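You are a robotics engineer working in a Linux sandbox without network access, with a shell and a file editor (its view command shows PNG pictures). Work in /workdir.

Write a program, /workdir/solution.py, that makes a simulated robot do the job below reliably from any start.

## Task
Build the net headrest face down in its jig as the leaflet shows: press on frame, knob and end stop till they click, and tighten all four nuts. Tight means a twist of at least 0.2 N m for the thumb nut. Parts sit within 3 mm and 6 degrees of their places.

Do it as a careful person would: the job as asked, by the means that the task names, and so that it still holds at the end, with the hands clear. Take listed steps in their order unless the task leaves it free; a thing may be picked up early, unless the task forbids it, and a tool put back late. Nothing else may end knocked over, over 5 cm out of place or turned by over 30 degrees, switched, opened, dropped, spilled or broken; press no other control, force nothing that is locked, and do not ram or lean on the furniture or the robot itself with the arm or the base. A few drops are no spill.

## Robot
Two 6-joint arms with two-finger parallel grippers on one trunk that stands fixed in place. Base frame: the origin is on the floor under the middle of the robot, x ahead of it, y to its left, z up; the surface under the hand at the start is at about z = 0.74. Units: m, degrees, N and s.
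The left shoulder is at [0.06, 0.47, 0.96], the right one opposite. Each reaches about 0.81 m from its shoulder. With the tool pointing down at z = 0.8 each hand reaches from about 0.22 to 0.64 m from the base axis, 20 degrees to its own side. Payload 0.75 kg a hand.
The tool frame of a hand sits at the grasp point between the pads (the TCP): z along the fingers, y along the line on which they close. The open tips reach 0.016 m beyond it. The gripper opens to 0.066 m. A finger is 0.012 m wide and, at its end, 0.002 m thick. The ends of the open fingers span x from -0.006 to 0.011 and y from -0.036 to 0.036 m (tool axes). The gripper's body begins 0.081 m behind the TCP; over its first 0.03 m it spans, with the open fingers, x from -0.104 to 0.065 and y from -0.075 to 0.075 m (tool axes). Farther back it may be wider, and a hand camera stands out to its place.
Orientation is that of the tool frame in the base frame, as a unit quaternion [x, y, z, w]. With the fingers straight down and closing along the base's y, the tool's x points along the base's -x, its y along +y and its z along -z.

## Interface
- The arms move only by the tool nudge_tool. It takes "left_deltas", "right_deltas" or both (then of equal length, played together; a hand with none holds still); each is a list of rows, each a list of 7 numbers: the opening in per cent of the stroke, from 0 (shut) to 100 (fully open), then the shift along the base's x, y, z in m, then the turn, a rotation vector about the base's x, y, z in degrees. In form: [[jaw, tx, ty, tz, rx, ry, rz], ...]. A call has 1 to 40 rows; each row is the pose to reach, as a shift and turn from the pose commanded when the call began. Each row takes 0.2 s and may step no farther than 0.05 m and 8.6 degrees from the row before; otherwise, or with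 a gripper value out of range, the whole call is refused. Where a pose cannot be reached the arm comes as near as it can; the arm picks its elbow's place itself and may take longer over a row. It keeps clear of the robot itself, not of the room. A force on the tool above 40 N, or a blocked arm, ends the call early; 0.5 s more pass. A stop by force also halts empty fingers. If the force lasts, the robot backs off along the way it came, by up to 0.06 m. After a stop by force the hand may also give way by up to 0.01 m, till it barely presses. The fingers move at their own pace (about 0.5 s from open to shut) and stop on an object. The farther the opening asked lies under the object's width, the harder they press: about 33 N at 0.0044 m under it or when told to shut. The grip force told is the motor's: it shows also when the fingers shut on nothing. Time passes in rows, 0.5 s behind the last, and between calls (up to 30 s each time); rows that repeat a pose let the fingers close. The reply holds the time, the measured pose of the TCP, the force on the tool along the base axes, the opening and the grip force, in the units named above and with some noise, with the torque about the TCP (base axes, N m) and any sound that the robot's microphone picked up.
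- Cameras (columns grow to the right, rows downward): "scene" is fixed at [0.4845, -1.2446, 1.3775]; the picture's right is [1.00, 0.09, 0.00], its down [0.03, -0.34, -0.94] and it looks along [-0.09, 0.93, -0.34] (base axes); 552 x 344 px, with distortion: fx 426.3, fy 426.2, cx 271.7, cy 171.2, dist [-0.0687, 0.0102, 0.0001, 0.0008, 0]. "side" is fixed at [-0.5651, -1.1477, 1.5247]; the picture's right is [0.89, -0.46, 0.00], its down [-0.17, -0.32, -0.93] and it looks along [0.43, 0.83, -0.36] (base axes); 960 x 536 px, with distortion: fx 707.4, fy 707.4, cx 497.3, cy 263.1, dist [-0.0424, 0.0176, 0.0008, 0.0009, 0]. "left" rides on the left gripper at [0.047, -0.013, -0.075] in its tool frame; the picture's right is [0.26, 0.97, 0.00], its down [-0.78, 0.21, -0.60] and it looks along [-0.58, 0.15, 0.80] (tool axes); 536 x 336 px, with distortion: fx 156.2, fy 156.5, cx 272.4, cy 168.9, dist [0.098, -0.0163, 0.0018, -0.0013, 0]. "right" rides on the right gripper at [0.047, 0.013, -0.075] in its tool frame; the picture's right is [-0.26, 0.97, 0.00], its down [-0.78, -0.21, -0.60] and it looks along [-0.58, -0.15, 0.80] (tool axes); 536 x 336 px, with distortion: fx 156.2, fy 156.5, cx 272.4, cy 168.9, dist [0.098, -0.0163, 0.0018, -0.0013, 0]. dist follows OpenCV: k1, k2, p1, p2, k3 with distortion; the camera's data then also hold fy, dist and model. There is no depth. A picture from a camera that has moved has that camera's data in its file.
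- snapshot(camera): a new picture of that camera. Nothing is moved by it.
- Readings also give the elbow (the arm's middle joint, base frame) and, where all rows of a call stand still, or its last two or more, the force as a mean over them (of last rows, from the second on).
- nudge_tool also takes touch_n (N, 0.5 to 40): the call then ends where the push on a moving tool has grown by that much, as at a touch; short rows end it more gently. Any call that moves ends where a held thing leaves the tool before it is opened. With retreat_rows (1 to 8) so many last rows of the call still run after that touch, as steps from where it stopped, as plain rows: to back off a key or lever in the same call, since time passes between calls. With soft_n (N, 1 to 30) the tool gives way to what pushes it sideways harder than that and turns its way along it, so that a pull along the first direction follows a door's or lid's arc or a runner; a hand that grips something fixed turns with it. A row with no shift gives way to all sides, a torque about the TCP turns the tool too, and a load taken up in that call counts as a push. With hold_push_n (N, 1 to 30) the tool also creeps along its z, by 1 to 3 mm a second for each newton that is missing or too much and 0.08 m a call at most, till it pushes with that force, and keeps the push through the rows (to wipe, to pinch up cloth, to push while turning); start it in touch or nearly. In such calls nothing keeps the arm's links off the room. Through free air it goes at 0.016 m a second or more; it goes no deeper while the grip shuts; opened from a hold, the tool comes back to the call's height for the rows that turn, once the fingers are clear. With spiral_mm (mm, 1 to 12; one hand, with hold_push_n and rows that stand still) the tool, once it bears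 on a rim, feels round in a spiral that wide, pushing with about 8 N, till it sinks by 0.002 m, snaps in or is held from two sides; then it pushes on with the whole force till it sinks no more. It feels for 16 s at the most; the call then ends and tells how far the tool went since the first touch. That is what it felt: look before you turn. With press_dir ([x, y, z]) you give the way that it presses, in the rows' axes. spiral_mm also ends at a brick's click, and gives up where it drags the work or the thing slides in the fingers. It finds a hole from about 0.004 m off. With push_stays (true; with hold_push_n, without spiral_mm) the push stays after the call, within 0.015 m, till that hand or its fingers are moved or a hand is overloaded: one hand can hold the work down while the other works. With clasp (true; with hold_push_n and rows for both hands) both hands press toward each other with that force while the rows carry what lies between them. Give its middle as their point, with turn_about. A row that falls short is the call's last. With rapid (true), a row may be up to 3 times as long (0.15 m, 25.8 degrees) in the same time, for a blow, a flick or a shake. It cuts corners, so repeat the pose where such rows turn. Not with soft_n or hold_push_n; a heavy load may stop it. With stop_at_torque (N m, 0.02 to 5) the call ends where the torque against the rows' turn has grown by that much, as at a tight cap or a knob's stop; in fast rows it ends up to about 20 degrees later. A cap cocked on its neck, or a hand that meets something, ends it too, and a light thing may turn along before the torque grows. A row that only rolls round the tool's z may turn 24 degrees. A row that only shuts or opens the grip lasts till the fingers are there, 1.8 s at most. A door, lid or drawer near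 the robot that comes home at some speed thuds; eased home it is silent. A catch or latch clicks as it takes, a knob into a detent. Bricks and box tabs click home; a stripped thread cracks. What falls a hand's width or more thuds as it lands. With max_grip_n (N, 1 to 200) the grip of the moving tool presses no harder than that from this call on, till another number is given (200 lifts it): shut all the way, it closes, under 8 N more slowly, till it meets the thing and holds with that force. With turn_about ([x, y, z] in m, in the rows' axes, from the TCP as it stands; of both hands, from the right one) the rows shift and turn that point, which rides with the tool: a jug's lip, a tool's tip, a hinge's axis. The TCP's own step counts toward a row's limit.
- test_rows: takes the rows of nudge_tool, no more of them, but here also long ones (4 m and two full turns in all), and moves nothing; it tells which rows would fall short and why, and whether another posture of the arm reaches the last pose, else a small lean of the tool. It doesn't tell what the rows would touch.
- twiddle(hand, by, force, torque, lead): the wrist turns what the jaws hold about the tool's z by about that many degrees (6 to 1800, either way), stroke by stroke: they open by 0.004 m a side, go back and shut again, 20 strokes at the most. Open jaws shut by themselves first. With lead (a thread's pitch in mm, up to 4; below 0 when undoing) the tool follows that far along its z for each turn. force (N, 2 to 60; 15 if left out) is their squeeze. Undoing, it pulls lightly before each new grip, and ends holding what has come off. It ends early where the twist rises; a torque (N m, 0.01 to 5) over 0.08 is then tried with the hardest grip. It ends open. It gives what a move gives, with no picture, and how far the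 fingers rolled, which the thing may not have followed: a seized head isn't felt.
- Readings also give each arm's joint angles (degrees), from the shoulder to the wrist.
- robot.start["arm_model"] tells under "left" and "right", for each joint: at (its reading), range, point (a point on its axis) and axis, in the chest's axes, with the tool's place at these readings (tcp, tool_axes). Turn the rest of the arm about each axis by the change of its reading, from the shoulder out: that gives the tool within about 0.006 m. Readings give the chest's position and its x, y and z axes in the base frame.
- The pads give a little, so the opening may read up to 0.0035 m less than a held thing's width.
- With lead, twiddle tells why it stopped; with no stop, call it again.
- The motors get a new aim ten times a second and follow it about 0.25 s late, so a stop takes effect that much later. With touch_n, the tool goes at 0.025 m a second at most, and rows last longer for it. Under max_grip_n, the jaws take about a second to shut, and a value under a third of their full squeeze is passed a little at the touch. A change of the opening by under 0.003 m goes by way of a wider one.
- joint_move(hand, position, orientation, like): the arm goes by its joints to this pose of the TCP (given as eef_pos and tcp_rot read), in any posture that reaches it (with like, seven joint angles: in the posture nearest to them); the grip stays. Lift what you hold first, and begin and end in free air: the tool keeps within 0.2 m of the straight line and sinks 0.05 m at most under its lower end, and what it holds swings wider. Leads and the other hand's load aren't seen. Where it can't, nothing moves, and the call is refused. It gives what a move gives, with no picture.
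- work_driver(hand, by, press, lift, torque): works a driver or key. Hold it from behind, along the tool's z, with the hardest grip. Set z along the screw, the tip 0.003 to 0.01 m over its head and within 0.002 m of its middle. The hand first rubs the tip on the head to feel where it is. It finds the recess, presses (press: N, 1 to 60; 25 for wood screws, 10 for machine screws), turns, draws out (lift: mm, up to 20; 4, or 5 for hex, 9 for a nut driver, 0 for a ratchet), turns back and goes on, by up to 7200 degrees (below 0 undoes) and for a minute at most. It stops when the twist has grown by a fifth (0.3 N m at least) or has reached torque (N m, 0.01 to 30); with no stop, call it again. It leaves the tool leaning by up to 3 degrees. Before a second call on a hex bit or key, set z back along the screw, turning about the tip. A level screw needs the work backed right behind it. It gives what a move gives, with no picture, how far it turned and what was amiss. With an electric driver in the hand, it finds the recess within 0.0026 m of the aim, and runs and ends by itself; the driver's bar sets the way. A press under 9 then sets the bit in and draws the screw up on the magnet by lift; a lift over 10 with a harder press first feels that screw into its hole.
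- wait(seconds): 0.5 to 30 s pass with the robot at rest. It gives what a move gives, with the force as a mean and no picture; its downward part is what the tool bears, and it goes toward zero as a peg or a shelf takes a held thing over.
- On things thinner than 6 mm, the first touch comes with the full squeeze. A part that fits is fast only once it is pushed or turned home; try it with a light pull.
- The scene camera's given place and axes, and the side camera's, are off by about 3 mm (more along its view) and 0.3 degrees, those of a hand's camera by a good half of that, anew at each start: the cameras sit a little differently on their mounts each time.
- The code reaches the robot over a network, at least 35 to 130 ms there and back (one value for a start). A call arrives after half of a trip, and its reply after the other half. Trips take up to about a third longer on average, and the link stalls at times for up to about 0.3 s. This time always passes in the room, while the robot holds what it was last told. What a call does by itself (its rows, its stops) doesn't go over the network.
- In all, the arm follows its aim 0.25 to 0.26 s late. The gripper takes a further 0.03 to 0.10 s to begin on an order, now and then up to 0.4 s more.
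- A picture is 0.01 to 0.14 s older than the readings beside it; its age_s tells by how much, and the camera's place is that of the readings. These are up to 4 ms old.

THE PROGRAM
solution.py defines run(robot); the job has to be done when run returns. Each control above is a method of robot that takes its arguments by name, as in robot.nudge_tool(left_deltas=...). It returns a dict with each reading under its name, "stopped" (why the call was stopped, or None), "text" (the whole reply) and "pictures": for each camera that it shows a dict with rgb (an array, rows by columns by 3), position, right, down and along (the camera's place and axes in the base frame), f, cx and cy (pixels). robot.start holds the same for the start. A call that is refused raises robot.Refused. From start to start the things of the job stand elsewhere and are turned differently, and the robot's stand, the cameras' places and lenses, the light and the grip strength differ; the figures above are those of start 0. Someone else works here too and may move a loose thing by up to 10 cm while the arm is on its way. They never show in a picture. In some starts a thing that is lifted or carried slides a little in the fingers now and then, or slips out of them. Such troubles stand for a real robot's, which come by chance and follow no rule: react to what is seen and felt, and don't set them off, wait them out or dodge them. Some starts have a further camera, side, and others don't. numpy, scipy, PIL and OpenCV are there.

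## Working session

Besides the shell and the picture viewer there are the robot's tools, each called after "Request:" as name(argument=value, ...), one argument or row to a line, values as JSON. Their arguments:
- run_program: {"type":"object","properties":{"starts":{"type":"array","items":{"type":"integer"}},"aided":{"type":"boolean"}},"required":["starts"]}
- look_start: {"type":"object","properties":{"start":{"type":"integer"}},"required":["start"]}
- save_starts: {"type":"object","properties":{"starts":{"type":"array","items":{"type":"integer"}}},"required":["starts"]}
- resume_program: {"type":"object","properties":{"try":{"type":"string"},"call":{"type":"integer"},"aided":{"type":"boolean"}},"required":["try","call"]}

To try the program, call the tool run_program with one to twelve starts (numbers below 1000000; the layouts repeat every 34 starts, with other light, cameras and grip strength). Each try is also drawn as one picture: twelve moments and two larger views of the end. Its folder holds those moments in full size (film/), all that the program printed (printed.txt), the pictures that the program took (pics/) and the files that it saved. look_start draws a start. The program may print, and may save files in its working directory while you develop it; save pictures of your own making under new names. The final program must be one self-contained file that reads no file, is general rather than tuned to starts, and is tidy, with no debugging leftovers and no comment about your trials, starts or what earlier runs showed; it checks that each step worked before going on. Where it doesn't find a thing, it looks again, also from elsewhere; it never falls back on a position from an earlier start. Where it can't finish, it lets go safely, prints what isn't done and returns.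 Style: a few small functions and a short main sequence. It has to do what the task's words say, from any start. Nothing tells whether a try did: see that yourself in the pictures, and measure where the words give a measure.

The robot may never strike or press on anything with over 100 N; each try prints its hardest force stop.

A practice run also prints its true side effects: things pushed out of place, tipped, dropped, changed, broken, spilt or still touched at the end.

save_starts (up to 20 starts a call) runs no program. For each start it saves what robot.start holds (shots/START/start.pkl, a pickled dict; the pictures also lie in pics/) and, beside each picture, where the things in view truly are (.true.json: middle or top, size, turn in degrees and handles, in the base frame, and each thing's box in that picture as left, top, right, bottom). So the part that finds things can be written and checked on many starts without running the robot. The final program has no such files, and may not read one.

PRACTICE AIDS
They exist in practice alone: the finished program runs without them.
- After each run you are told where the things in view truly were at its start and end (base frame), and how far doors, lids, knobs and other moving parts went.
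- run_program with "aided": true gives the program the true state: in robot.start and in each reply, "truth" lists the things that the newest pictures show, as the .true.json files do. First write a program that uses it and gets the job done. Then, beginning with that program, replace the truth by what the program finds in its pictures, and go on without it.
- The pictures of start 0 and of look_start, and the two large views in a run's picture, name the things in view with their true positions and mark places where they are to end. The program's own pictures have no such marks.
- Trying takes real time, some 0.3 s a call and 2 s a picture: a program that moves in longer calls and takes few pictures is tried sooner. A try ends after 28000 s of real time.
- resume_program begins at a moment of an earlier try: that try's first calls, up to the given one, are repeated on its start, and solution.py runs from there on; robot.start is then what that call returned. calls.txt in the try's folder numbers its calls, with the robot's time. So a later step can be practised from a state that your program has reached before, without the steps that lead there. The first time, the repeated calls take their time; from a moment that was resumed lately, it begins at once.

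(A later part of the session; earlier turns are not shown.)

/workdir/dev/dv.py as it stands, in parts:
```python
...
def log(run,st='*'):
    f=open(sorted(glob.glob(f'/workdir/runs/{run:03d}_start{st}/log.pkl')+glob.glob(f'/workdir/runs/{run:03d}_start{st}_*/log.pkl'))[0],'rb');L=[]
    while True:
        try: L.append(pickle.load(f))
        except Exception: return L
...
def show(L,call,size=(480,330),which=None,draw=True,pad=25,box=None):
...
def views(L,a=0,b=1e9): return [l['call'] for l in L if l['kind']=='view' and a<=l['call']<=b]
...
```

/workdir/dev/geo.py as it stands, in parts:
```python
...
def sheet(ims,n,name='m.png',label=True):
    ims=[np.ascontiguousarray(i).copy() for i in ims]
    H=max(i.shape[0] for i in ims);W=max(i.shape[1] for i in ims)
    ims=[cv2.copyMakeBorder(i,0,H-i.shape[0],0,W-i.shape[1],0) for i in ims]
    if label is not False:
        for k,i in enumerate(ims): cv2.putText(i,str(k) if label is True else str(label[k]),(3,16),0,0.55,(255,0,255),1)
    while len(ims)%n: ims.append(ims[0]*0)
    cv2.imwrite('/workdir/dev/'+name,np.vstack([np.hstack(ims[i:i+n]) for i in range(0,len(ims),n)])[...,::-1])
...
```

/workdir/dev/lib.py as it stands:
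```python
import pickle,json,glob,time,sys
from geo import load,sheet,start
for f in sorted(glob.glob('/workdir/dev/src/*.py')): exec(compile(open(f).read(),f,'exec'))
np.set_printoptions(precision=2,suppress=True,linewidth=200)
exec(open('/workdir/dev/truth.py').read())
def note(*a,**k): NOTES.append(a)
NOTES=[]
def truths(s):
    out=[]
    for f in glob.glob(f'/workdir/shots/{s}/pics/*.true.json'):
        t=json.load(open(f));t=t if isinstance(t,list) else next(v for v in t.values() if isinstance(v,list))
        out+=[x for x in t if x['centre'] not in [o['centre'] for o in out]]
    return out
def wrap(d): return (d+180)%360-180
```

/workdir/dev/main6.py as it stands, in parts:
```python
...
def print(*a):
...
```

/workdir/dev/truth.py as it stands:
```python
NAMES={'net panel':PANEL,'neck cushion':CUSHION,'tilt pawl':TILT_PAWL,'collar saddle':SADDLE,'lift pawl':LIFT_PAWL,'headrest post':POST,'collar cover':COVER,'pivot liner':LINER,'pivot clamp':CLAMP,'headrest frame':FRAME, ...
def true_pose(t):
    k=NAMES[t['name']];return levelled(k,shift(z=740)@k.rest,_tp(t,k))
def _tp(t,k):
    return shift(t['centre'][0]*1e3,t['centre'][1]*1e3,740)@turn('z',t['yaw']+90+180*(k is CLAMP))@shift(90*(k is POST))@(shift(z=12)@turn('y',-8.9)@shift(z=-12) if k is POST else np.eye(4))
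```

```bash
cd /workdir/dev; cat src/i_*.py src/j_*.py; cat main6.py tail.py mk.sh f.sh
```

```text
# ---------------------------------------------------------------- handling

def track_held(cell, arm, view):
    """Measures how the held part sits in the fingers, in which it may have slid down or swung."""
    part, pads = arm.held, arm.tool() @ shift(*PAD)
    part.pose, downward = arm.tool() @ inv(arm.anchor), np.r_[pads[2, :3] * [1, 0, 1], 0, 0, 0]
    sliding = np.diag(np.square([2, 0.6, 2, 1.5, 9, 1.5])) + 16 * np.outer(downward, downward)
    pose, share = cell.locate([view], part, [0.8, 0.6, 0.25, 1, 1.5, 1], pads)
    slid, slid_share = cell.locate([view], part, sliding, pads, 20)
    note('held', to_twist(inv(pads) @ pose @ inv(part.pose) @ pads), share, to_twist(inv(pads) @ slid @ inv(part.pose) @ pads), slid_share)
    moved = np.subtract(*(view.project(apply(each, part.kind.balls[:, :3])) for each in (slid, pose)))
    gain = slid_share - share + (contrast(view, Part(part.kind, slid)) - contrast(view, Part(part.kind, pose))) / 2
    risen = max((slid @ inv(pose) @ pads - pads)[2, 3], 0)
    if slid_share > 0.45 and gain > 0.15 + 0.04 * risen and np.median(np.linalg.norm(moved, axis=1)) > 2:
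        pose, arm.anchor = slid, inv(slid) @ arm.tool()
    part.pose, arm.grip = pose, inv(pose) @ arm.tool()


def pick_up(cell, plan):
    arm, part = cell.arms[plan.hand], plan.part
    note('plan', part.kind.name, plan.hand, plan.cost, plan.grip[:3, 3], Rotation.from_matrix(plan.grip[:3, :3]).as_euler('ZXY', True), plan.goal[:3, 3])
    arm.jaws, part.pose = plan.opening, plan.start
    clear = apply(part.pose, part.kind.balls[:, :3])[:, 2].max() - apply(part.pose @ plan.grip, PAD)[2] + 14
    for height, doubt, reach in ((clear + 50, 6, 18), (clear + 12, 2.5, 10), (clear - 3, 1.5, 8)):
        if height > clear + 20:
            cell.travel(arm, shift(z=height) @ part.pose @ plan.grip)
        else:
            arm.glide(shift(z=height) @ part.pose @ plan.grip, learn=True)
        pose, share = cell.locate([cell.look(arm)], part, [doubt, doubt, 0.5, 0.25, 0.25, doubt], reach=reach)
        note('seen', offset(part.pose, pose), share)
        if share < 0.35:
            cell.forget(part, part.fallen())
            raise Trouble(f"the {part.kind.name} isn't where it was")
        part.pose = levelled(part.kind, part.pose, pose)
    part.pose = pose
    arm.glide(pose @ plan.grip, step=7)
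    note('at grip', offset(pose @ plan.grip, arm.tool()))
    arm.set_jaws(0)
    note('width', arm.opening, plan.width, offset(pose @ plan.grip, arm.tool()))
    if abs(arm.opening + 1.5 - plan.width) > 3.5:
        cell.forget(part, dropped=True)
        raise Trouble(f"the fingers missed the {part.kind.name}")
    pads = plan.grip @ shift(*PAD)
    slack = to_twist(inv(pose @ pads) @ arm.tool() @ shift(*PAD))
    arm.held = part
    arm.grip = arm.anchor = pads @ from_twist(slack * [1, 0, 1, 0, 1, 0]) @ inv(shift(*PAD))
    arm.lift(30)
    track_held(cell, arm, cell.look(arm))


def let_go(arm):
    arm.held = None
    arm.set_jaws(arm.opening + 8)
    arm.lift(40)


def put_down(cell, arm, spot):
    part = arm.held
    cell.travel(arm, shift(z=20) @ spot @ arm.grip)
    track_held(cell, arm, cell.look(arm))
    arm.glide(*shift(z=[10, -1]) @ spot @ arm.grip, step=6, short=9)
    part.pose = levelled(part.kind, spot, part.pose)
    let_go(arm)
    if part.fallen():
        cell.forget(part, dropped=True)


def sight(cell, arm, seat, place):
    """The tool pose that puts the held part at its place on its base, from a picture of both."""
    view, base = cell.look(arm), cell.fitted(seat.base)
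    track_held(cell, arm, view)
    pose, _ = cell.locate([view], base, [1, 1, 0.4, 0.15, 0.15, 0.5], base.pose @ place, 6)
    tips = min(4, 130 / np.abs(arm.held.kind.balls).max()) * np.mgrid[-1:1:9j, -1:1:9j].reshape(2, -1)
    goals = pose @ place @ turn("x", tips[0]) @ turn("y", tips[1]) @ arm.grip
    short = -cell.calibration.room(arm.hand, shift(z=-4) @ goals)
    goal = goals[np.argmin(np.hypot(*tips) + 5 * short.clip(0))]
    if clearance(shift(z=seat.sunk) @ goal, gripper_balls(arm.opening), cell.bodies(arm.held)) < -3:
        raise Trouble(f"the {seat.kind.name} has slid too far in the fingers")
    return goal


def push_home(cell, arm, seat, place, goal, slack):
    """Pushes a part down its guides, harder each time, and tells whether it clicked or came to the bottom."""
    for extra in (0, 4, 10, 18)[:4 if seat.kind is FRAME else 3 if seat.kind in SNAPPING else 2]:
        arm.glide(shift(*offset(goal, arm.tool())[:2], (seat.sunk or -4) - extra) @ goal, step=4, short=9)
        landed = offset(sight(cell, arm, seat, place) @ inv(arm.grip), arm.held.pose)
        note('down', landed, seat.sunk, arm.clicks)
        if arm.clicks if seat.kind in SNAPPING else landed[2] < seat.sunk + slack:
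            return True
    return False


def insert(cell, arm, seat, place):
    """Sets the held part into its guides, trying round the spot where it lands on their rim."""
    hover = seat.entry + 3 + 0.02 * np.abs(seat.kind.balls).max()
    cell.travel(arm, shift(z=hover + 25) @ cell.fitted(seat.base).pose @ place @ arm.grip)
    arm.glide(shift(z=hover + 8) @ sight(cell, arm, seat, place), step=8, learn=True)
    goal = sight(cell, arm, seat, place)
    for attempt in range(16):
        aim = shift(*apply(turn("z", 137.5 * attempt), (0.45 * np.sqrt(attempt) * (attempt % 4 > 0), 0, 0)))
        arm.glide(*shift(z=[hover + 6, hover]) @ aim @ goal, step=7, learn=True)
        goal = sight(cell, arm, seat, place)
        arm.glide(shift(z=seat.entry - 7) @ aim @ goal, step=3)
        landed = offset(goal @ inv(arm.grip), arm.held.pose)
        note('in', aim[:2, 3], landed, seat.entry)
        entered = landed[2] < seat.entry - 2.5 + 0.1 * attempt
        if arm.clicks or entered and push_home(cell, arm, seat, place, goal, min(2.7 + attempt / 4, 4)):
            return
    raise Trouble(f"the {seat.kind.name} doesn't go into its place")


def move_aside(cell, plan):
    pick_up(cell, plan)
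    put_down(cell, cell.arms[plan.hand], plan.goal)


def fetch(cell, seat):
    """Picks a part up in a grip that can bring it to its seat, and returns the plan for that."""
    for detours_left in range(9, -1, -1):
        find_missing(cell)
        plan, last = plan_next(cell, seat, detours_left)
        if last:
            pick_up(cell, plan)
            return plan
        move_aside(cell, plan)
    raise Trouble(f"no hand gets a grip on the {seat.kind.name}")


def sits_right(cell, arm, part, proud=0.0):
    """Whether a part is level and in its seat, proud by so much, as seen from where the hand is or else from all round."""
    def shown_by(views):
        part.pose = due = cell.fitted(part.seat.base).pose @ part.seat.pose @ shift(z=proud)
        pose, share = cell.locate(views, part, [0.8, 0.8, 2.5, 3, 3, 1.5])
        error = offset(due @ shift(*part.kind.middle), pose @ shift(*part.kind.middle))
        note('rest', error, share)
        part.pose, _ = cell.locate(views, part, [1, 1, 0.01, 0.01, 0.01, 1])
        return share > 0.4 and error[2] < 2.8 and np.hypot(*error[:2]) < 3 and np.abs(error[3:]).max() < 5

    return shown_by([cell.look(arm)]) or shown_by(look_round(cell, part.middle(), 130 + part.kind.size.max() / 3))


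def bring(cell, seat):
    """Brings a part to its seat and leaves it there."""
    plan = fetch(cell, seat)
    arm, part = cell.arms[plan.hand], plan.part
    arm.clicks = 0
    try:
        insert(cell, arm, seat, seat.pose @ inv(seat.place()) @ plan.goal)
    except Trouble:
        if not arm.clicks:
            raise
    part.seat, part.fitter, part.clicked = seat, arm, arm.clicks > 0
    let_go(arm)
    return part


def fit_part(cell, seat):
    part = cell.seated(seat) or bring(cell, seat)
    if not sits_right(cell, part.fitter, part, 5.7 * (part.kind is NUT)) and not part.clicked:
        cell.forget(part, dropped=True)
        raise Trouble(f"the {part.kind.name} doesn't sit right")


def tighten(cell, seat):
    """Screws a nut down stroke by stroke, till its twist stops two strokes running."""
    nut, place = cell.seated(seat), cell.fitted(seat.base).pose @ seat.pose
    hand, tools = plan_strokes(cell, nut, place)
    arm, turned, stops = cell.arms[hand], 0, 0
    note('strokes', hand, len(tools), tools[0][:3, 2])
    arm.jaws = NUT_JAWS
    cell.travel(arm, shift(z=28) @ tools[0])
    arm.glide(tools[0], step=6, learn=True)
    while stops < 2:
        arm.set_jaws(0)
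        if abs(arm.opening - 24.5) > 2.5 or turned > 3200:
            raise Trouble("a thumb nut doesn't screw down")
        stops = 0 if arm.glide(*tools[1:], stop_at_torque=0.3) else stops + 1
        reached = np.argmin([np.linalg.norm(offset(arm.tool(), tool)) for tool in tools])
        note('turn', arm.opening, reached, offset(tools[reached], arm.tool()), stops)
        turned += SWING * reached
        arm.set_jaws(NUT_JAWS)
        if stops < 2:
            arm.glide(*tools[reached::-1], learn=True)
    arm.lift(40)
    note('turned', turned)
    if not sits_right(cell, arm, nut):
        raise Trouble("a thumb nut is stiff before it is down")


def recover(cell):
    """Lays down what a hand still holds, and opens and lifts the hands."""
    for arm in cell.arms.values():
        for _ in range(3):
            with contextlib.suppress(Trouble):
                if arm.held and arm.opening > 5:
                    arm.lift(35)
                    put_down(cell, arm, plan_laying(cell, arm))
        if arm.held:
            cell.forget(arm.held, dropped=True)
        if arm.jaws == 0:
            with contextlib.suppress(Trouble):
                let_go(arm)


# ---------------------------------------------------------------- the job

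STEPS = [*[(fit_part, seat) for seat in SEATS if seat.base is not POST],
         *[(tighten, seat) for seat in SEATS if seat.kind is NUT],
         *[(fit_part, seat) for seat in SEATS if seat.base is POST]]


def persist(cell, job, *what):
    """Does a job, and begins it afresh, a few times over, where it goes wrong."""
    for _ in range(8):
        try:
            return job(cell, *what)
        except (Trouble, ValueError) as trouble:
            print(f"Trying again: {trouble}")
            recover(cell)
    raise Trouble("a step keeps going wrong")


def run(robot):
    cell, to_do = Cell(robot), list(STEPS)
    try:
        persist(cell, find_jig)
        for arm in cell.arms.values():
            persist(cell, calibrate, arm)
        while to_do:
            persist(cell, *to_do[0])
            to_do.pop(0)
    except Trouble:
        print("Not done:", ", ".join(f"{'tighten' if job is tighten else 'fit'} {seat.kind.name}" for job, seat in to_do))
    for arm in cell.arms.values():
        with contextlib.suppress(Trouble):
            persist(cell, Cell.park, arm)
def true_part(cell,views,lost):
    k=lost.kind;T=[t for t in DEV['truth_seen'] if NAMES.get(t['name']) is k]
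    cen=lambda t:np.array(t['centre'])*1e3-[*cell.true_jig,740]
    T=[t for t in T if all(np.linalg.norm(cen(t)-p.middle())>14 for p in cell.parts if p.kind is k)]
    if not T: return None,None
    t=T[-1];H=[]
    for b in range(0,360,15) if 4<t['tilt']<176 else (0,):
        R=turn('x',t['tilt'])@turn('z',b)
        for a in ([t['yaw']+90+180*(k is CLAMP)-yaw_of(R)] if abs(R[2,1])<.97 else range(0,360,20)):
            H.append(shift(*cen(t))@turn('z',a)@R@shift(*-k.middle))
    F=[cell.locate(views,Part(k,h),[2.5,2.5,.7,2,2,3]) for h in H];pose,sh=max(F,key=lambda f:f[1])
    note('true part',k.name,cen(t),t['tilt'],sh,tilt_of(pose));return Part(k,pose),t
def scrutinise_aided(cell,lost,far=True):
    k=lost.kind;DEV['truth_seen']=[];p=lost;A=[]
    if far:
        A=look_round(cell, lost.middle() * [1, 1, 0.3], 240);p,t=true_part(cell,A,lost)
        if not p: return
    V=look_round(cell,p.middle(),115+k.size.max()/3);p,t=true_part(cell,V,lost)
    if not p: return
    dump(kind='case',name=k.name,far=[(v.call,v.pose) for v in A],near=[(v.call,v.pose) for v in V],lost=lost.pose,pose=p.pose,t=t,parts=[(q.kind.name,q.pose,bool(q.seat)) for q in cell.parts],leaflet=cell.leaflet,values=cell.calibration.values)
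    if t['tilt']<2 and t['foot_top_z'][0]<.742: p.pose=levelled(k,k.rest,p.pose)
    cell.parts.append(p)
_insert=insert;RNG=np.random.default_rng()
def insert(cell,arm,seat,place):
    if DEV['mode']=='drop' and seat not in DEV.setdefault('dropped',[]) and RNG.random()<.75:
        DEV['dropped'].append(seat)
        path=plan_path(cell,arm,cell.calibration.joints(arm.hand,shift(z=seat.entry+30)@cell.fitted(seat.base).pose@place@arm.grip).clip(LOWEST,HIGHEST))
        n=max(1,int((len(path)-1)*RNG.uniform(.35,1)));arm.follow(path[:n]);arm.jaws=arm.opening+12;arm.follow(path[n:n+1]);arm.set_jaws(0)
        raise Trouble('practice drop of '+seat.kind.name)
    DEV.setdefault('dropped',[]).append(seat)
    return _insert(cell,arm,seat,place)
def flips(cell):
    find_missing(cell)
    for k in (END_STOP,TILT_PAWL,CLAMP,LINER,COVER,KNOB,LIFT_PAWL):
      try:
        part=cell.loose(k)[0]
        for rests in (sorted(k.rests[1],key=lambda s:abs(s[2,:3]@k.size))[:2],k.rests[2]):
            O=[]
            for rest in rests:
                spots,costs=free_spots(cell,part,rest)
                for hand in SHOULDERS:
                    remote=2*costs+((np.linalg.norm((cell.calibration.jig()@spots-SHOULDERS[hand])[:,:2,3],axis=1)-390)/70)**2
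                    O+=[Plan(cell,hand,part,part.pose,spots[i]) for i in np.argsort(remote)[:6]]
            pl=cheapest(O);note('FLIP',k.name,pl.cost)
            if np.isinf(pl.cost): break
            move_aside(cell,pl);scrutinise_aided(cell,part,False);find_missing(cell);part=cell.parts[-1]
        for n in range(4):
            if part.fallen():
                pl=plan_righting(cell,part);note('RIGHT',k.name,tilt_of(part.pose),pl and pl.cost)
                if not pl: break
                move_aside(cell,pl)
                if part in cell.parts: cell.parts.remove(part)
                scrutinise_aided(cell,part,False);find_missing(cell);part=cell.parts[-1]
      except Trouble as e:
        note('TROUBLE',e,show=True);recover(cell);find_missing(cell)
if not TIGHT: STEPS=[s for s in STEPS if s[0] is not tighten]
import builtins
def print(*a):
    s=' '.join(map(str,a))
    if s.startswith(('Trying','Not done')):
        note('TROUBLE',s[:110].replace('Trying again: ',''),show='practice' not in s);cell=DEV['cell']
        if sys.exc_info()[0] is not Trouble: note(traceback.format_exc()[-600:],show=True)
        if 'seat' in DEV: tell_truth(cell,DEV['seat'].kind);checkpoint(cell,DEV['step'])
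        DEV['bad']=DEV.get('bad',0)+('to be seen' in s)+('no hand' in s)/2
        if DEV['bad']>=1: raise KeyError('dev stop')
    else: builtins.print(s)
_persist=persist;_scrutinise=scrutinise;_look_round=look_round
def look_round(cell,*a):
    V=_look_round(cell,*a);DEV['rounds']=DEV.get('rounds',[])[-1:]+[V];return V
def scrutinise(cell,lost):
    if DEV['mode']!='plain' and AIDED: return scrutinise_aided(cell,lost)
    before=list(cell.parts);DEV['rounds']=[];_scrutinise(cell,lost);new=cell.parts[len(before):];A,V=DEV['rounds'][0],DEV['rounds'][-1]
    dump(kind='case',name=lost.kind.name,far=[(v.call,v.pose) for v in A],near=[(v.call,v.pose) for v in V],lost=lost.pose,pose=(new or [lost])[0].pose,t=dict(tilt=-1-(not new)),parts=[(q.kind.name,q.pose,bool(q.seat)) for q in before],leaflet=cell.leaflet,values=cell.calibration.values);tell_truth(cell,lost.kind)
def persist(cell,job,*what):
    DEV['cell']=cell
    if job is find_jig:
        st=int(os.getcwd().split('start')[-1].split('mock')[-1].split('_')[0]);DEV['mode']=MODES.get(st,'plain');T=DEV['robot'].start.get('truth')
        if T: cell.true_jig=np.array([t for t in T if t['name']=='headrest post'][0]['centre'][:2])*1e3+[47,395];dump(kind='survey',truth=T)
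    if (job,*what) in STEPS:
        if DEV['mode']=='flip': flips(cell);raise KeyError('flips done')
        DEV['seat'],DEV['step']=what[0],STEPS.index((job,*what));checkpoint(cell,DEV['step'])
    _persist(cell,job,*what)
    if (job,*what) in STEPS: tell_truth(cell,what[0].kind)
    if (job,*what)==STEPS[-1]: note('ALL DONE',show=True)

# ---- dev only
import pickle, time, os, sys, traceback, glob
np.set_printoptions(precision=1,suppress=True,linewidth=200)
DEV=dict(calls=0,truth=[],clock=0,cell=None,seen=[])
_LOG=open('log.pkl','wb');_TXT=open('notes.txt','w')
def dump(**k): pickle.dump(dict(call=DEV['calls'],**k),_LOG);_LOG.flush()
def fmt(a): return f'{a:.2f}' if isinstance(a,(float,np.floating)) else '['+' '.join(f'{x:.1f}' for x in a)+']' if isinstance(a,np.ndarray) and a.ndim==1 else str(a)
def note(*a,show=False):
    s=f"{DEV['calls']} {DEV['clock']:.0f}s "+' '.join(map(fmt,a));_TXT.write(s+'\n');_TXT.flush()
    if show: print(s)
class Proxy:
    def __init__(s,r): s._r=r;s.start=r.start;s.Refused=r.Refused
    def __getattr__(s,n):
        if n.startswith('_'): raise AttributeError(n)
        def f(**k):
            try: r=getattr(s._r,n)(**k)
            except s.Refused as e: note('REFUSED',n,str(e)[:300]);raise
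            DEV['calls']+=1;DEV['clock']=r.get('clock',DEV['clock'])
            if n=='snapshot' and r.get('truth'): DEV['truth']=r['truth'];DEV['truth_seen']=DEV.get('truth_seen',[])[-200:]+r['truth'];DEV['seen']+=[t for t in r['truth'] if t['name']=='thumb nut' and DEV['calls']<250 and all(np.abs(np.subtract(t['centre'],o['centre'])).max()>.01 for o in DEV['seen']+s.start['truth'])]
            d={a:b for a,b in r.items() if a!='pictures'}
            dump(kind=n,args=k,r=d)
            extra=[l for l in r['text'].split('\n') if l and not l.startswith(('left','right','chest','clock','stops so far'))]
            if n!='snapshot' and (r['stopped'] or extra): note('REPLY',n,r['stopped'],'|',' '.join(extra)[:400])
            return r
        return f
_fit=fit
def _name(shape): return next(k.name for k in (JIG,*KINDS) if k.shape is shape)
def fit(views,body,pivot,doubt,others=(),reach=8):
    out=_fit(views,body,pivot,doubt,others,reach);by=[f.name for f in traceback.extract_stack()[-6:-1] if f.name[0]!='<']
    for view in views if 'examine' not in by and 'settle' not in by else (): dump(kind='fit',pic=getattr(view,'call',None),pose=view.pose,bodies=[(_name(body[0]),body[1])],others=[(_name(s),p) for s,p in others],pivot=pivot,doubt=doubt,reach=reach,move=out[0],share=out[1],by=by)
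    return out
_view=Arm.view
def view_(s):
    v=_view(s);v.call=DEV['calls']
    dump(kind='view',hand=s.hand,joints=s.joints,opening=s.opening,tool=s.tool(),pose=v.pose,focal=v.focal,centre=v.centre,lens=v.lens,jig=s.calibration.jig(),png=cv2.imencode('.png',v.rgb.astype('u1'),[16,1])[1],free=cv2.imencode('.png',v.free)[1])
    return v
Arm.view=view_
_follow=Arm.follow
def follow_(s,path,learn=False,*a,**k):
    free=learn
    q0,trim=s.joints,s.trim.copy();r=_follow(s,path,free,*a,**k)
    dump(kind='follow',hand=s.hand,q0=q0,path=np.array(path),q=s.joints,aim=s.aim,trim=trim,free=free,held=s.held and s.held.kind.name,err=offset(s.calibration.tool(s.hand,path[-1]),s.tool()),tool=s.tool(),opening=s.opening)
    return r
Arm.follow=follow_
class _P(pickle.Pickler):
    def persistent_id(s,o):
        if isinstance(o,Proxy): return 'robot'
        if isinstance(o,Seat): return 'S%d'%SEATS.index(o)
        if isinstance(o,Kind): return 'K'+o.name
        if isinstance(o,type) and globals().get(o.__name__) is o and o.__module__==Arm.__module__: return 'C'+o.__name__
class _U(pickle.Unpickler):
    def persistent_load(s,i):
        return DEV['robot'] if i=='robot' else SEATS[int(i[1:])] if i[0]=='S' else globals()[i[1:]] if i[0]=='C' else next(k for k in (JIG,*KINDS) if k.name==i[1:])
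def checkpoint(cell,step):
    with open(f"state_{DEV['calls']}.pkl",'wb') as f: _P(f).dump((cell,step,DEV['calls']))
    note('== step',step,STEPS[step][1].kind.name if step<len(STEPS) else '','cpu %.0f'%time.process_time())
def restore(run,call):
    cell,step,DEV['calls']=_U(open(f'/workdir/runs/{run}/state_{call}.pkl','rb')).load()
    for a in cell.arms.values(): a.read(DEV['robot'].wait(seconds=0.5));a.take_aim()
    return cell,step
def tell_truth(cell,kind):
    for t in DEV['truth']:
        if NAMES.get(t['name']) is kind: note('truth',np.array(t['centre'])*1e3-[*cell.true_jig,740],t['yaw']+90,t['tilt'],np.array(t['foot_top_z'])*1e3-740)
_run=run
def run(robot):
    DEV['robot']=Proxy(robot)
    try: _run(DEV['robot'])
    except KeyError as e: note(traceback.format_exc()[-500:] if 'dev' not in str(e) and 'flips' not in str(e) else e,show=True)
    except Exception: note(traceback.format_exc()[-700:],show=True)
    note('end cpu %.0f'%time.process_time())
#!/bin/bash
# mk.sh main.py "RESUME=None;LAST=3"
cd /workdir/dev; (cat src/*.py truth.py; echo "RESUME=None;LAST=99;$2"; [ -n "$1" ] && cat $1; cat tail.py) > ../solution.py; python -m py_compile ../solution.py
#!/bin/bash
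# f.sh run start from to [grep -v pattern]
awk -v a=$3 -v b=$4 '$1+0>=a && $1+0<=b' /workdir/runs/$(printf %03d $1)_start$2/notes.txt | grep -vE " ends |${5:-xxxx}" | cut -c1-${W:-130}
```

```bash
cd /workdir/dev; cp -r src src_025; for s in 43 47 48 51 53 54; do echo "== $s"; grep -E " down |snap|pop|TROUBLE|== step" /workdir/runs/025_start$s/notes.txt | awk '/== step/{st=$6" "$7} !/== step/{ if (st ~ /frame|knob|end/) print st": "$0}' | cut -c1-140 | head -24; done
```

```text
== 43
frame cpu: 163 388s REPLY nudge_tool None | heard: snap
frame cpu: 164 388s down [-0.9 0.7 0.2 0.0 -0.1 -0.1] 0.00 1
end stop: 948 2250s REPLY nudge_tool None | heard: snap
end stop: 949 2250s down [-0.1 -0.0 -1.1 0.9 0.1 0.3] 0.00 1
knob cpu: 971 2289s REPLY nudge_tool None | heard: snap
knob cpu: 972 2289s down [0.5 0.5 -0.6 1.3 -0.3 0.3] 0.00 1
== 47
frame cpu: 143 367s down [0.9 0.1 1.2 -0.7 -0.1 -0.1] 0.00 0
frame cpu: 145 369s down [0.8 -1.5 0.5 -0.4 0.2 -0.2] 0.00 0
frame cpu: 147 371s down [1.2 -1.5 -0.1 -0.4 0.4 -0.1] 0.00 0
frame cpu: 149 375s TROUBLE the left arm was held up (stopped in row 8 (left hand): the force on the tool passed its limit a
== 48
frame cpu: 141 365s down [1.7 -1.6 1.2 -0.4 0.1 0.2] 0.00 0
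frame cpu: 142 367s REPLY nudge_tool None | heard: snap
frame cpu: 143 367s down [1.5 -1.3 0.7 -0.4 0.4 0.1] 0.00 1
end stop: 883 2115s REPLY nudge_tool None | heard: snap
end stop: 884 2115s down [-0.2 -0.1 -0.7 -1.0 0.5 0.7] 0.00 1
knob cpu: 907 2156s down [7.5 -0.9 5.6 -0.6 -0.8 -0.0] 0.00 0
knob cpu: 909 2159s down [13.3 -3.5 3.8 -1.0 -1.2 0.1] 0.00 0
knob cpu: 911 2161s down [19.3 -5.2 -0.3 -1.4 -1.7 -0.1] 0.00 0
knob cpu: 919 2172s down [-2.5 1.0 1.4 0.2 0.2 0.0] 0.00 0
knob cpu: 921 2174s down [0.1 -1.6 -0.1 -0.2 -0.3 0.0] 0.00 0
knob cpu: 923 2177s down [0.4 -1.5 -2.4 -0.7 -0.5 0.1] 0.00 0
knob cpu: 928 2183s down [-1.0 -0.6 -3.1 -0.3 -0.2 -0.3] 0.00 0
knob cpu: 930 2185s down [-0.9 -2.4 -2.9 -0.7 -0.5 -0.4] 0.00 0
knob cpu: 932 2188s down [1.6 -5.3 -4.6 -0.6 -1.0 -0.5] 0.00 0
knob cpu: 937 2194s down [0.2 -0.7 -6.0 0.4 0.0 0.1] 0.00 0
knob cpu: 939 2196s down [-0.9 0.4 -12.9 -0.2 -1.5 0.0] 0.00 0
knob cpu: 941 2198s down [-0.9 -1.8 -12.2 -1.3 -1.7 0.2] 0.00 0
knob cpu: 946 2205s down [1.2 -0.9 1.0 -0.2 -0.5 -0.0] 0.00 0
knob cpu: 948 2207s down [-1.1 -0.3 -10.7 -0.1 -0.1 0.1] 0.00 0
knob cpu: 950 2209s down [-0.4 -0.1 -11.8 0.0 -0.4 0.0] 0.00 0
knob cpu: 955 2216s down [-0.2 -0.6 -6.7 0.3 -0.1 0.1] 0.00 0
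knob cpu: 957 2218s down [0.0 -0.2 -8.0 0.3 -0.2 -0.0] 0.00 0
knob cpu: 959 2220s down [-0.2 -0.4 -13.6 -0.0 -0.3 -0.1] 0.00 0
knob cpu: 964 2227s down [-3.1 -0.2 -8.4 0.7 0.4 -0.0] 0.00 0
== 51
frame cpu: 162 437s down [1.5 0.9 1.2 -0.1 -0.3 0.2] 0.00 0
frame cpu: 163 439s REPLY nudge_tool None | heard: snap
frame cpu: 164 439s down [0.8 0.5 0.5 -0.2 0.1 0.2] 0.00 1
end stop: 892 2134s REPLY nudge_tool None | heard: snap
end stop: 893 2134s down [-0.1 0.1 -1.1 0.6 0.7 0.2] 0.00 1
knob cpu: 915 2175s REPLY nudge_tool None | heard: snap
knob cpu: 916 2175s down [1.4 -0.0 -0.0 -0.3 -0.6 -0.1] 0.00 1
== 53
frame cpu: 204 507s REPLY nudge_tool None | heard: snap
frame cpu: 205 507s down [0.8 -2.6 0.7 -0.1 0.1 0.0] 0.00 1
end stop: 897 2289s REPLY nudge_tool None | heard: snap
end stop: 898 2289s down [-0.3 0.3 0.4 -0.8 -1.3 0.1] 0.00 1
knob cpu: 920 2329s REPLY nudge_tool None | heard: snap
knob cpu: 921 2329s down [0.5 0.0 0.5 0.2 -0.3 -0.0] 0.00 1
== 54
frame cpu: 157 389s REPLY nudge_tool None | heard: snap
frame cpu: 158 389s down [0.9 -0.1 0.3 -0.6 0.3 0.3] 0.00 1
end stop: 858 1998s REPLY nudge_tool None | heard: snap
end stop: 859 1998s down [-0.0 0.1 -0.4 -0.4 -0.1 -0.3] 0.00 1
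knob cpu: 903 2063s down [-2.0 -0.7 0.0 0.0 0.1 0.0] 0.00 0
knob cpu: 904 2065s REPLY nudge_tool None | heard: snap
knob cpu: 905 2065s down [-2.4 -0.5 -1.0 -0.1 -0.0 0.1] 0.00 1
```

```bash
cd /workdir/dev; cat dv.py ed.py tq.py; cat mock.py | head -80
```

```text
from lib import *
KN={k.name:k for k in (JIG,*KINDS)}
def log(run,st='*'):
    f=open(sorted(glob.glob(f'/workdir/runs/{run:03d}_start{st}/log.pkl')+glob.glob(f'/workdir/runs/{run:03d}_start{st}_*/log.pkl'))[0],'rb');L=[]
    while True:
        try: L.append(pickle.load(f))
        except Exception: return L
def mkview(l):
    v=View(dict(rgb=cv2.imdecode(l['png'],1),f=l['focal'][0],fy=l['focal'][1],cx=l['centre'][0],cy=l['centre'][1],dist=l['lens']),l['pose']);v.free=cv2.imdecode(l['free'],0);v.l=l;return v
def B(b): return [(KN[n].shape,p) for n,p in b]
def show(L,call,size=(480,330),which=None,draw=True,pad=25,box=None):
    l=[l for l in L if l['kind']=='view' and l['call']<=call][-1];v=mkview(l);F=[f for f in L if f['kind']=='fit' and f['pic']==l['call']];P=[];txt=str(l['call'])
    for f in F:
        v.pose=f['pose'];P.append(v.project(v.outline(*[(s,f['move']@p) for s,p in B(f['bodies'])][0],B(f['others']))[:,:3]));txt+=' %s %.2f'%(f['bodies'][0][0].split()[-1],f['share'])
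    lo,hi=np.zeros(2),np.array([536.,336])
    if which is not None and len(P)>which and len(P[which]): lo,hi=P[which].min(0)-pad,P[which].max(0)+pad
    if box: lo,hi=np.array(box[:2],float),np.array(box[2:],float)
    k=(np.array(size)/(hi-lo)).min();o=np.array(size)/2-k*(lo+hi)/2
    im=cv2.warpAffine((255*(v.rgb/255)**0.75).astype('u1'),np.array([[k,0,o[0]],[0,k,o[1]]]),size,flags=cv2.INTER_CUBIC)
    for p,c in zip(P*draw,itertools.cycle([(255,255,0),(0,255,0),(255,0,255),(0,255,255)])):
        for u in (p*k+o).round().astype(int)[::1 if k>1.5 else 2]: cv2.circle(im,tuple(map(int,u)),int(k>3),c,-1)
    cv2.putText(im,txt,(3,15),0,0.5,(255,0,0),1);return im
def views(L,a=0,b=1e9): return [l['call'] for l in L if l['kind']=='view' and a<=l['call']<=b]
def fits(L,a=0,b=1e9,jig=False):
    for f in L:
        if f['kind']=='fit' and a<=f['call']<=b and (jig or f['by'][-1]!='look'):
            print(f['call'],f['bodies'][0][0],f['by'][-2],'%.2f'%f['share'],to_twist(inv(f['pivot'])@f['move']@f['pivot']).round(1))
def moves(L,a=0,b=1e9):
    for f in L:
        if f['kind']=='nudge_tool': r=f['r']
        if f['kind']=='follow' and a<=f['call']<=b: print(f['call'],f['hand'][0],len(f['path']),f['tool'][:3,3].round(1),'err',f['err'].round(1),'F',r.get(f['hand']+'_mean force',r[f['hand']+'_ft_force']),'w %.1f'%f['opening'])
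def mosaic(V,z=12,g=None,k=1):
    g=level_grid(*TABLE_AXES,z) if g is None else g;tot=0;W=1e-6
    for view in V:
        rays, pixels = view.pose[:3, 3] - g, view.project(g)
        w = view.shows(pixels) * unit(rays)[..., 2] ** 6 * 270 ** 2 / (rays ** 2).sum(-1);tot=tot+view.colours(pixels)/view.table_colour*[130,150,170]*w[...,None];W=W+w
    return cv2.resize((tot/W[...,None]).clip(0,255).astype('u1')[::-1,::-1],None,fx=k,fy=k)
def sub(p,*pairs):
    p='/workdir/dev/'+p;s=open(p).read()
    for a,b in pairs:
        assert a in s,(p,a);s=s.replace(a,b)
    open(p,'w').write(s)
def cut(p,a,b,new):
    p='/workdir/dev/'+p;s=open(p).read();i=s.index(a);j=s.index(b,i+1) if b else len(s);open(p,'w').write(s[:i]+new+s[j:])
from dv import *
for s in eval(sys.argv[2]):
    L=log(int(sys.argv[1]),s);o=[];prev=None;n=0
    for i,l in enumerate(L):
        if l['kind']=='nudge_tool':
            if 'stop_at_torque' in l['args']:
                h='left' if 'left_deltas' in l['args'] else 'right';r=l['r'];f=next(x for x in L[i:] if x['kind']=='follow')
                o.append(('%.0f'%(100*r[h+'_wrist_torque'][2]))+('/%.1f'%f['err'][5] if not r['stopped'] else 'S' if 'torque grew' in r['stopped'] else 'X')+('!%.0f'%np.linalg.norm(f['err'][:3]) if np.linalg.norm(f['err'][:3])>4 and not r['stopped'] else ''));g=prev[h+'_grasp_force']
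            prev=l['r']
        if l['kind']=='snapshot' and o: print(s,h[0],g,len(o),' '.join(o[:2]+['..']+o[-6-6*(len(o)>20):]));o=[]
"""smoke test of ../solution.py on a kinematic stand-in: python mock.py START"""
import sys,os,runpy,pickle,numpy as np
os.makedirs('/tmp/mock%s'%sys.argv[1],exist_ok=True);os.chdir('/tmp/mock%s'%sys.argv[1])
G={'__name__':'sol'};exec(compile(open('/workdir/solution.py').read(),'/workdir/solution.py','exec'),G);globals().update({k:v for k,v in G.items() if k[:2]!='__'})
class Mock:
    class Refused(Exception): pass
    def __init__(s,st):
        s.r=pickle.load(open(f'/workdir/shots/{st}/start.pkl','rb'));s.t=0
        s.q={h:np.delete(s.r[h+'_joint angles'],2)*SENSES[h] for h in SENSES};s.aim={h:links(h,q)[-1] for h,q in s.q.items()};s.w={h:66 for h in SENSES}
        import json,glob
        T=[]
        for f in glob.glob(f'/workdir/shots/{st}/pics/*.true.json'):
            t=json.load(open(f));t=t if isinstance(t,list) else next(v for v in t.values() if isinstance(v,list));T+=[x for x in t if x['centre'] not in [o['centre'] for o in T]]
        s.start=dict(s.reply(),truth=T)
    def reply(s):
        r=dict(stopped=None,text='',clock=s.t)
        for h,q in s.q.items():
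            p=links(h,q)[-1];r.update({h+'_joint angles':np.insert(q*SENSES[h],2,0).tolist(),h+'_eef_pos':p[:3,3]/1e3,h+'_tcp_rot':Rotation.from_matrix(p[:3,:3]).as_quat(),h+'_width':s.w[h]/1e3,h+'_ft_force':[0,0,0],h+'_mean force':[0,0,0],h+'_wrist_torque':[0,0,0],h+'_grasp_force':0})
        return r
    def to(s,h,aim):
        c=joints_for(h,aim)
        if np.abs(links(h,c)[-1]-aim).max()>0.5 or c[1]>70 or c[4]>126 or abs(c[5])>175: print('UNREACHABLE',h,c)
        t=weight_torques(links(h,c));m=c-Arm.SAG[0]-Arm.SAG[1]*t;f=Arm.FRICTION[0]+Arm.FRICTION[1]*abs(t);s.q[h]=s.q[h].clip(m-f,m+f)
    def nudge_tool(s,**k):
        for h in SENSES:
            last=np.zeros(7);base=s.aim[h];assert len(k.get(h+'_deltas',[]))<=40
            for row in k.get(h+'_deltas',[]):
                row=np.array(row);assert 0<=row[0]<=100 and np.linalg.norm((row-last)[1:4])<=.05;last=row;s.t+=.2
                a=from_twist([0,0,0,*row[4:]])@base;a[:3,3]=base[:3,3]+row[1:4]*1e3;s.to(h,a);s.aim[h]=a;s.w[h]=row[0]*.663 or W[0]
        s.t+=.6;return s.reply()
    def joint_move(s,hand,position,orientation,like=None):
        a=shift(*np.multiply(position,1e3));a[:3,:3]=Rotation.from_quat(orientation).as_matrix();s.aim[hand]=a;s.to(hand,a);s.t+=1.3;return s.reply()
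    def wait(s,seconds): s.t+=seconds;return s.reply()
    def twiddle(s,**k): return s.reply()
    def snapshot(s,camera):
        c=links(camera,s.q[camera])[-1]@MOUNTS[camera]
        return dict(stopped=None,text='',pictures={camera:dict(s.r['pictures'][camera],position=c[:3,3]/1e3,right=c[:3,0],down=c[:3,1],along=c[:3,2])})
W=[20];_pu=G['pick_up']
def pu(cell,plan,*a,**k): W[0]=plan.width-1;return _pu(cell,plan,*a,**k)
G['pick_up']=pu;G['fit']=lambda *a,**k:(np.eye(4),0.8,np.diag([9,9,9,99,99,99.]));G['dump']=lambda **k:0
if os.path.exists('/workdir/dev/mockx.py'): exec(open('/workdir/dev/mockx.py').read())
m=Mock(int(sys.argv[1]));G['run'](m);print('mock',sys.argv[1],'done at %.0f s, cpu %.0f'%(m.t,time.process_time()))
```

```bash
cd /workdir/dev; for f in /workdir/runs/02[2-5]_start*/notes.txt; do awk -v f=$(basename $(dirname $f)) '/== step/{st=$6} / in \[| down \[|snap/{ if (st ~ /knob|end/) {printf "%s", (st!=last? "\n"f" "st": ":""); last=st; if ($3=="in") printf " IN[%s %s %s]",$6,$7,$8; else if ($3=="down") printf " dn%s %s %s]",$4,$5,$6; else printf " SNAP"}}' $f | cut -c1-260; done
```

```text
023_start60 end:  IN[[0.8 -1.3 1.5] SNAP dn[0.3 -0.6 -1.7]
023_start60 knob:  IN[[1.3 -1.3 1.9] dn[0.7 -0.7 0.4] SNAP

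023_start63 end:  IN[[0.2 0.2 1.3] SNAP dn[0.0 0.1 -0.2]
023_start63 knob:  IN[[0.2 -0.4 1.8] SNAP dn[0.2 -0.1 0.4]

024_start44 end:  IN[[0.1 1.0 2.7] SNAP dn[-0.0 0.1 -0.6]
024_start44 knob:  IN[[5.9 -2.0 14.1] IN[[6.1 -0.3 12.9] IN[[4.7 1.5 8.0] IN[[0.2 0.2 3.3] dn[2.3 -1.0 3.0] dn[5.2 -0.9 1.2] dn[9.6 -3.2 -2.1] IN[[0.5 -1.5 1.0] dn[2.3 -4.9 -2.4] dn[2.6 -4.7 -2.0] dn[5.3 -4.3 -4.9] IN[[-0.0 -1.6 1.5] dn[3.0 -4.2 -4.3] dn[2.7 -

025_start43 end:  IN[[-0.5 0.9 1.8] SNAP dn[-0.1 -0.0 -1.1]
025_start43 knob:  IN[[0.4 1.0 2.4] SNAP dn[0.5 0.5 -0.6]

025_start48 end:  IN[[-0.4 0.0 1.7] SNAP dn[-0.2 -0.1 -0.7]
025_start48 knob:  IN[[3.6 -0.4 5.5] dn[7.5 -0.9 5.6] dn[13.3 -3.5 3.8] dn[19.3 -5.2 -0.3] IN[[0.5 -0.6 6.2] IN[[-0.1 -0.9 4.2] dn[-2.5 1.0 1.4] dn[0.1 -1.6 -0.1] dn[0.4 -1.5 -2.4] IN[[-0.0 1.2 -2.8] dn[-1.0 -0.6 -3.1] dn[-0.9 -2.4 -2.9] dn[1.6 -5.3 -4.6] IN[[

025_start51 end:  IN[[0.3 0.7 2.4] SNAP dn[-0.1 0.1 -1.1]
025_start51 knob:  IN[[0.3 -0.3 1.5] SNAP dn[1.4 -0.0 -0.0]

025_start53 end:  IN[[0.1 0.3 1.1] SNAP dn[-0.3 0.3 0.4]
025_start53 knob:  IN[[0.6 0.1 3.7] SNAP dn[0.5 0.0 0.5]

025_start54 end:  IN[[0.1 0.1 2.5] SNAP dn[-0.0 0.1 -0.4]
025_start54 knob:  IN[[1.8 -1.4 7.6] IN[[2.3 -2.9 7.2] IN[[2.5 -1.0 7.5] IN[[1.3 -0.1 6.8] IN[[1.2 -0.9 7.6] IN[[1.2 -0.9 7.5] IN[[0.5 -0.0 6.9] IN[[-1.8 -0.1 0.7] dn[-2.0 -0.7 0.0] SNAP dn[-2.4 -0.5 -1.0]
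```

```bash
cd /workdir/dev; W=170 ./f.sh 25 48 886 935 "seen|truth"
```

```text
887 2119s rest [-2.3 1.1 1.6 -0.6 -3.0 -0.0] 0.80
887 2119s == step 21 knob cpu 118
887 2119s plan knob left 0.08 [4.7 0.0 33.9] [-0.0 0.0 -164.0] [-92.1 0.0 92.2]
895 2137s at grip [1.0 0.5 1.0 -0.0 -0.2 0.3]
896 2138s width 26.40 28.00 [1.1 0.2 1.0 -0.1 -0.2 0.2]
898 2140s held [-0.2 0.3 -0.2 0.0 -0.4 0.0] 0.78 [0.3 0.2 -0.9 -0.1 -2.3 -0.1] 0.86
900 2148s held [-0.4 0.6 -0.2 -0.0 -0.3 0.0] 0.81 [0.3 0.3 -1.1 -0.0 -1.9 -0.0] 0.86
902 2150s held [-0.4 0.5 -0.2 0.0 -0.4 0.0] 0.79 [0.3 0.3 -1.3 -0.0 -0.8 0.0] 0.82
904 2152s held [-0.5 0.6 -0.2 0.0 -0.5 0.0] 0.69 [0.2 0.4 -1.3 0.1 -5.6 0.1] 0.71
905 2154s in [0.0 0.0] [3.6 -0.4 5.5 -0.5 -0.7 0.0] 8
907 2156s held [-0.2 0.4 -0.2 0.0 -0.3 0.0] 0.57 [0.6 0.3 -2.2 -0.0 1.2 0.0] 0.68
907 2156s down [7.5 -0.9 5.6 -0.6 -0.8 -0.0] 0.00 0
909 2159s held [-0.2 0.4 -0.2 -0.0 -0.3 0.0] 0.60 [-2.3 0.5 6.7 -0.0 -3.7 -0.0] 0.61
909 2159s down [13.3 -3.5 3.8 -1.0 -1.2 0.1] 0.00 0
911 2161s held [1.0 -0.0 0.1 -0.0 0.3 -0.0] 0.45 [-1.2 0.5 3.4 0.1 -2.7 0.0] 0.55
911 2161s down [19.3 -5.2 -0.3 -1.4 -1.7 -0.1] 0.00 0
913 2164s held [-0.1 0.7 0.1 0.0 -0.2 0.0] 0.39 [2.3 0.3 -2.5 0.5 10.8 0.2] 0.49
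914 2166s in [-0.3 0.3] [0.5 -0.6 6.2 -0.2 -0.3 -0.2] 8
916 2168s held [0.9 0.6 0.0 -0.0 0.1 0.0] 0.44 [3.1 -0.2 -2.9 0.1 -0.8 0.1] 0.58
917 2170s in [0.1 -0.6] [-0.1 -0.9 4.2 -0.0 -0.1 0.0] 8
919 2172s held [-1.2 0.1 -0.3 0.1 -0.5 0.0] 0.46 [1.3 0.5 -0.5 -0.3 3.8 -0.0] 0.47
919 2172s down [-2.5 1.0 1.4 0.2 0.2 0.0] 0.00 0
921 2174s held [1.0 1.2 0.2 -0.1 -0.2 0.0] 0.50 [-0.4 1.0 2.0 -1.2 8.1 -0.2] 0.50
921 2174s down [0.1 -1.6 -0.1 -0.2 -0.3 0.0] 0.00 0
923 2177s held [-0.7 0.7 -0.2 -0.1 -0.3 -0.0] 0.43 [-2.9 0.2 2.7 -0.0 2.1 -0.0] 0.45
923 2177s down [0.4 -1.5 -2.4 -0.7 -0.5 0.1] 0.00 0
925 2179s held [-0.3 -0.6 -0.0 0.1 -0.3 -0.0] 0.45 [-0.6 -0.6 -0.8 0.2 13.1 -0.0] 0.40
926 2182s in [0.5 0.6] [-0.0 1.2 -2.8 0.5 0.1 -0.2] 8
928 2183s held [-0.9 0.4 -0.1 -0.1 -0.3 0.0] 0.35 [-3.2 0.2 3.3 -0.0 2.1 -0.0] 0.44
928 2183s down [-1.0 -0.6 -3.1 -0.3 -0.2 -0.3] 0.00 0
930 2185s held [-0.9 0.9 -0.1 -0.2 -0.3 0.0] 0.40 [-3.4 0.2 3.9 0.2 1.0 0.1] 0.52
930 2185s down [-0.9 -2.4 -2.9 -0.7 -0.5 -0.4] 0.00 0
932 2188s held [-0.7 1.3 -0.0 -0.2 -0.3 0.0] 0.37 [-4.1 0.9 5.8 -0.4 0.2 -0.1] 0.38
932 2188s down [1.6 -5.3 -4.6 -0.6 -1.0 -0.5] 0.00 0
934 2190s held [-0.3 0.7 0.0 -0.2 0.1 0.0] 0.35 [-2.3 0.8 2.5 -0.6 8.4 -0.0] 0.40
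935 2193s in [0.0 0.0] [0.4 -1.0 2.0 0.0 -0.0 0.1] 8
```

```bash
cd /workdir/dev; cat lib.py; W=150 ./f.sh 25 54 860 906 "seen|truth"; grep -n "== step" /workdir/runs/024_start44/notes.txt | tail -3
```

```text
import pickle,json,glob,time,sys
from geo import load,sheet,start
for f in sorted(glob.glob('/workdir/dev/src/*.py')): exec(compile(open(f).read(),f,'exec'))
np.set_printoptions(precision=2,suppress=True,linewidth=200)
exec(open('/workdir/dev/truth.py').read())
def note(*a,**k): NOTES.append(a)
NOTES=[]
def truths(s):
    out=[]
    for f in glob.glob(f'/workdir/shots/{s}/pics/*.true.json'):
        t=json.load(open(f));t=t if isinstance(t,list) else next(v for v in t.values() if isinstance(v,list))
        out+=[x for x in t if x['centre'] not in [o['centre'] for o in out]]
    return out
def wrap(d): return (d+180)%360-180
862 2002s rest [-1.3 0.4 -0.2 0.0 -1.6 -0.0] 0.82
862 2002s == step 21 knob cpu 121
862 2002s plan knob left 0.08 [4.7 0.0 33.9] [-0.0 0.0 -164.0] [-92.1 0.0 92.2]
869 2014s at grip [-0.8 0.3 -0.5 0.3 0.0 0.0]
870 2015s width 26.50 28.00 [-0.8 0.6 -0.9 0.2 -0.0 -0.2]
872 2017s held [0.3 0.3 0.1 0.0 -0.0 0.0] 0.84 [0.1 0.3 0.6 -0.1 -2.2 0.0] 0.84
875 2027s held [0.3 0.4 -0.1 0.0 -0.1 0.0] 0.77 [0.7 0.4 -0.9 0.1 2.3 0.0] 0.78
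877 2028s held [0.1 0.4 0.0 0.1 -0.2 0.0] 0.80 [0.1 0.3 0.2 0.0 -2.2 0.1] 0.82
879 2030s held [0.2 0.3 -0.0 0.1 -0.2 -0.0] 0.76 [0.1 0.2 0.1 0.1 -5.2 0.1] 0.79
880 2033s in [0.0 0.0] [1.8 -1.4 7.6 -0.4 -0.6 -0.2] 8
882 2035s held [0.1 0.3 -0.0 0.0 -0.1 0.0] 0.82 [0.1 0.2 0.1 0.1 -5.1 0.0] 0.84
883 2037s in [-0.3 0.3] [2.3 -2.9 7.2 -0.4 -0.6 -0.0] 8
885 2038s held [0.1 0.3 -0.1 0.0 -0.3 -0.0] 0.67 [0.4 0.3 -0.7 0.1 -2.8 0.0] 0.68
886 2041s in [0.1 -0.6] [2.5 -1.0 7.5 -0.2 -0.1 0.1] 8
888 2043s held [0.1 0.3 -0.0 0.1 -0.2 0.0] 0.79 [0.0 0.2 0.2 0.1 -4.1 0.0] 0.81
889 2045s in [0.5 0.6] [1.3 -0.1 6.8 -0.4 -0.3 0.0] 8
891 2047s held [0.1 0.3 -0.0 0.0 -0.3 -0.0] 0.71 [0.3 0.2 -0.5 0.2 -4.0 0.1] 0.71
892 2049s in [0.0 0.0] [1.2 -0.9 7.6 -0.3 -0.4 0.2] 8
894 2051s held [0.1 0.3 -0.0 0.0 -0.1 0.0] 0.75 [0.2 0.2 -0.1 0.1 -4.0 0.0] 0.76
895 2053s in [0.8 -0.5] [1.2 -0.9 7.5 -0.1 -0.2 0.2] 8
897 2055s held [0.2 0.4 -0.1 0.1 -0.4 0.0] 0.78 [0.3 0.2 -0.3 0.2 -4.7 0.0] 0.80
898 2057s in [-0.3 1.1] [0.5 -0.0 6.9 -0.3 -0.2 0.2] 8
900 2059s held [0.1 0.3 -0.1 0.1 -0.3 -0.0] 0.76 [0.4 0.2 -0.4 0.2 -3.7 -0.0] 0.75
901 2062s in [-0.5 -1.1] [-1.8 -0.1 0.7 0.5 0.4 0.0] 8
903 2063s held [0.2 0.4 -0.0 0.0 -0.2 -0.0] 0.70 [0.4 0.3 -0.5 0.1 -2.7 -0.1] 0.67
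903 2063s down [-2.0 -0.7 0.0 0.0 0.1 0.0] 0.00 0
904 2065s REPLY nudge_tool None | heard: snap
905 2065s held [0.2 0.5 -0.1 0.0 -0.4 -0.0] 0.64 [0.7 0.3 -1.0 0.1 -7.1 0.0] 0.69
905 2065s down [-2.4 -0.5 -1.0 -0.1 -0.0 0.1] 0.00 1
894:1329 2721s == step 17 knob cpu 291
907:1338 2748s == step 17 knob cpu 292
917:1345 2771s == step 17 knob cpu 298
```

```bash
cd /workdir/dev; cat > /tmp/a.py <<'E'
from dv import *
L=log(25,48);A=[show(L,c,(400,300),box=(215,40,395,175)) for c in (898,904,907,911)]
L=log(25,54);V=views(L,868,884);print(V);A+=[show(L,c,(400,300),box=(215,40,395,175)) for c in V[-5:-1]]
sheet(A,4)
E
PYTHONPATH=. python /tmp/a.py
```

```text
Traceback (most recent call last):
  File "/tmp/a.py", line 1, in <module>
    from dv import *
  File "/workdir/dev/dv.py", line 1, in <module>
    from lib import *
  File "/workdir/dev/lib.py", line 2, in <module>
    from geo import load,sheet,start
  File "/workdir/dev/geo.py", line 1, in <module>
    import numpy as np, cv2, pickle, json
ModuleNotFoundError: No module named 'cv2'
```

```bash
cd /workdir/dev; cp /tmp/a.py a.py; python a.py
```

```text
[868, 872, 875, 877, 879, 882]
```

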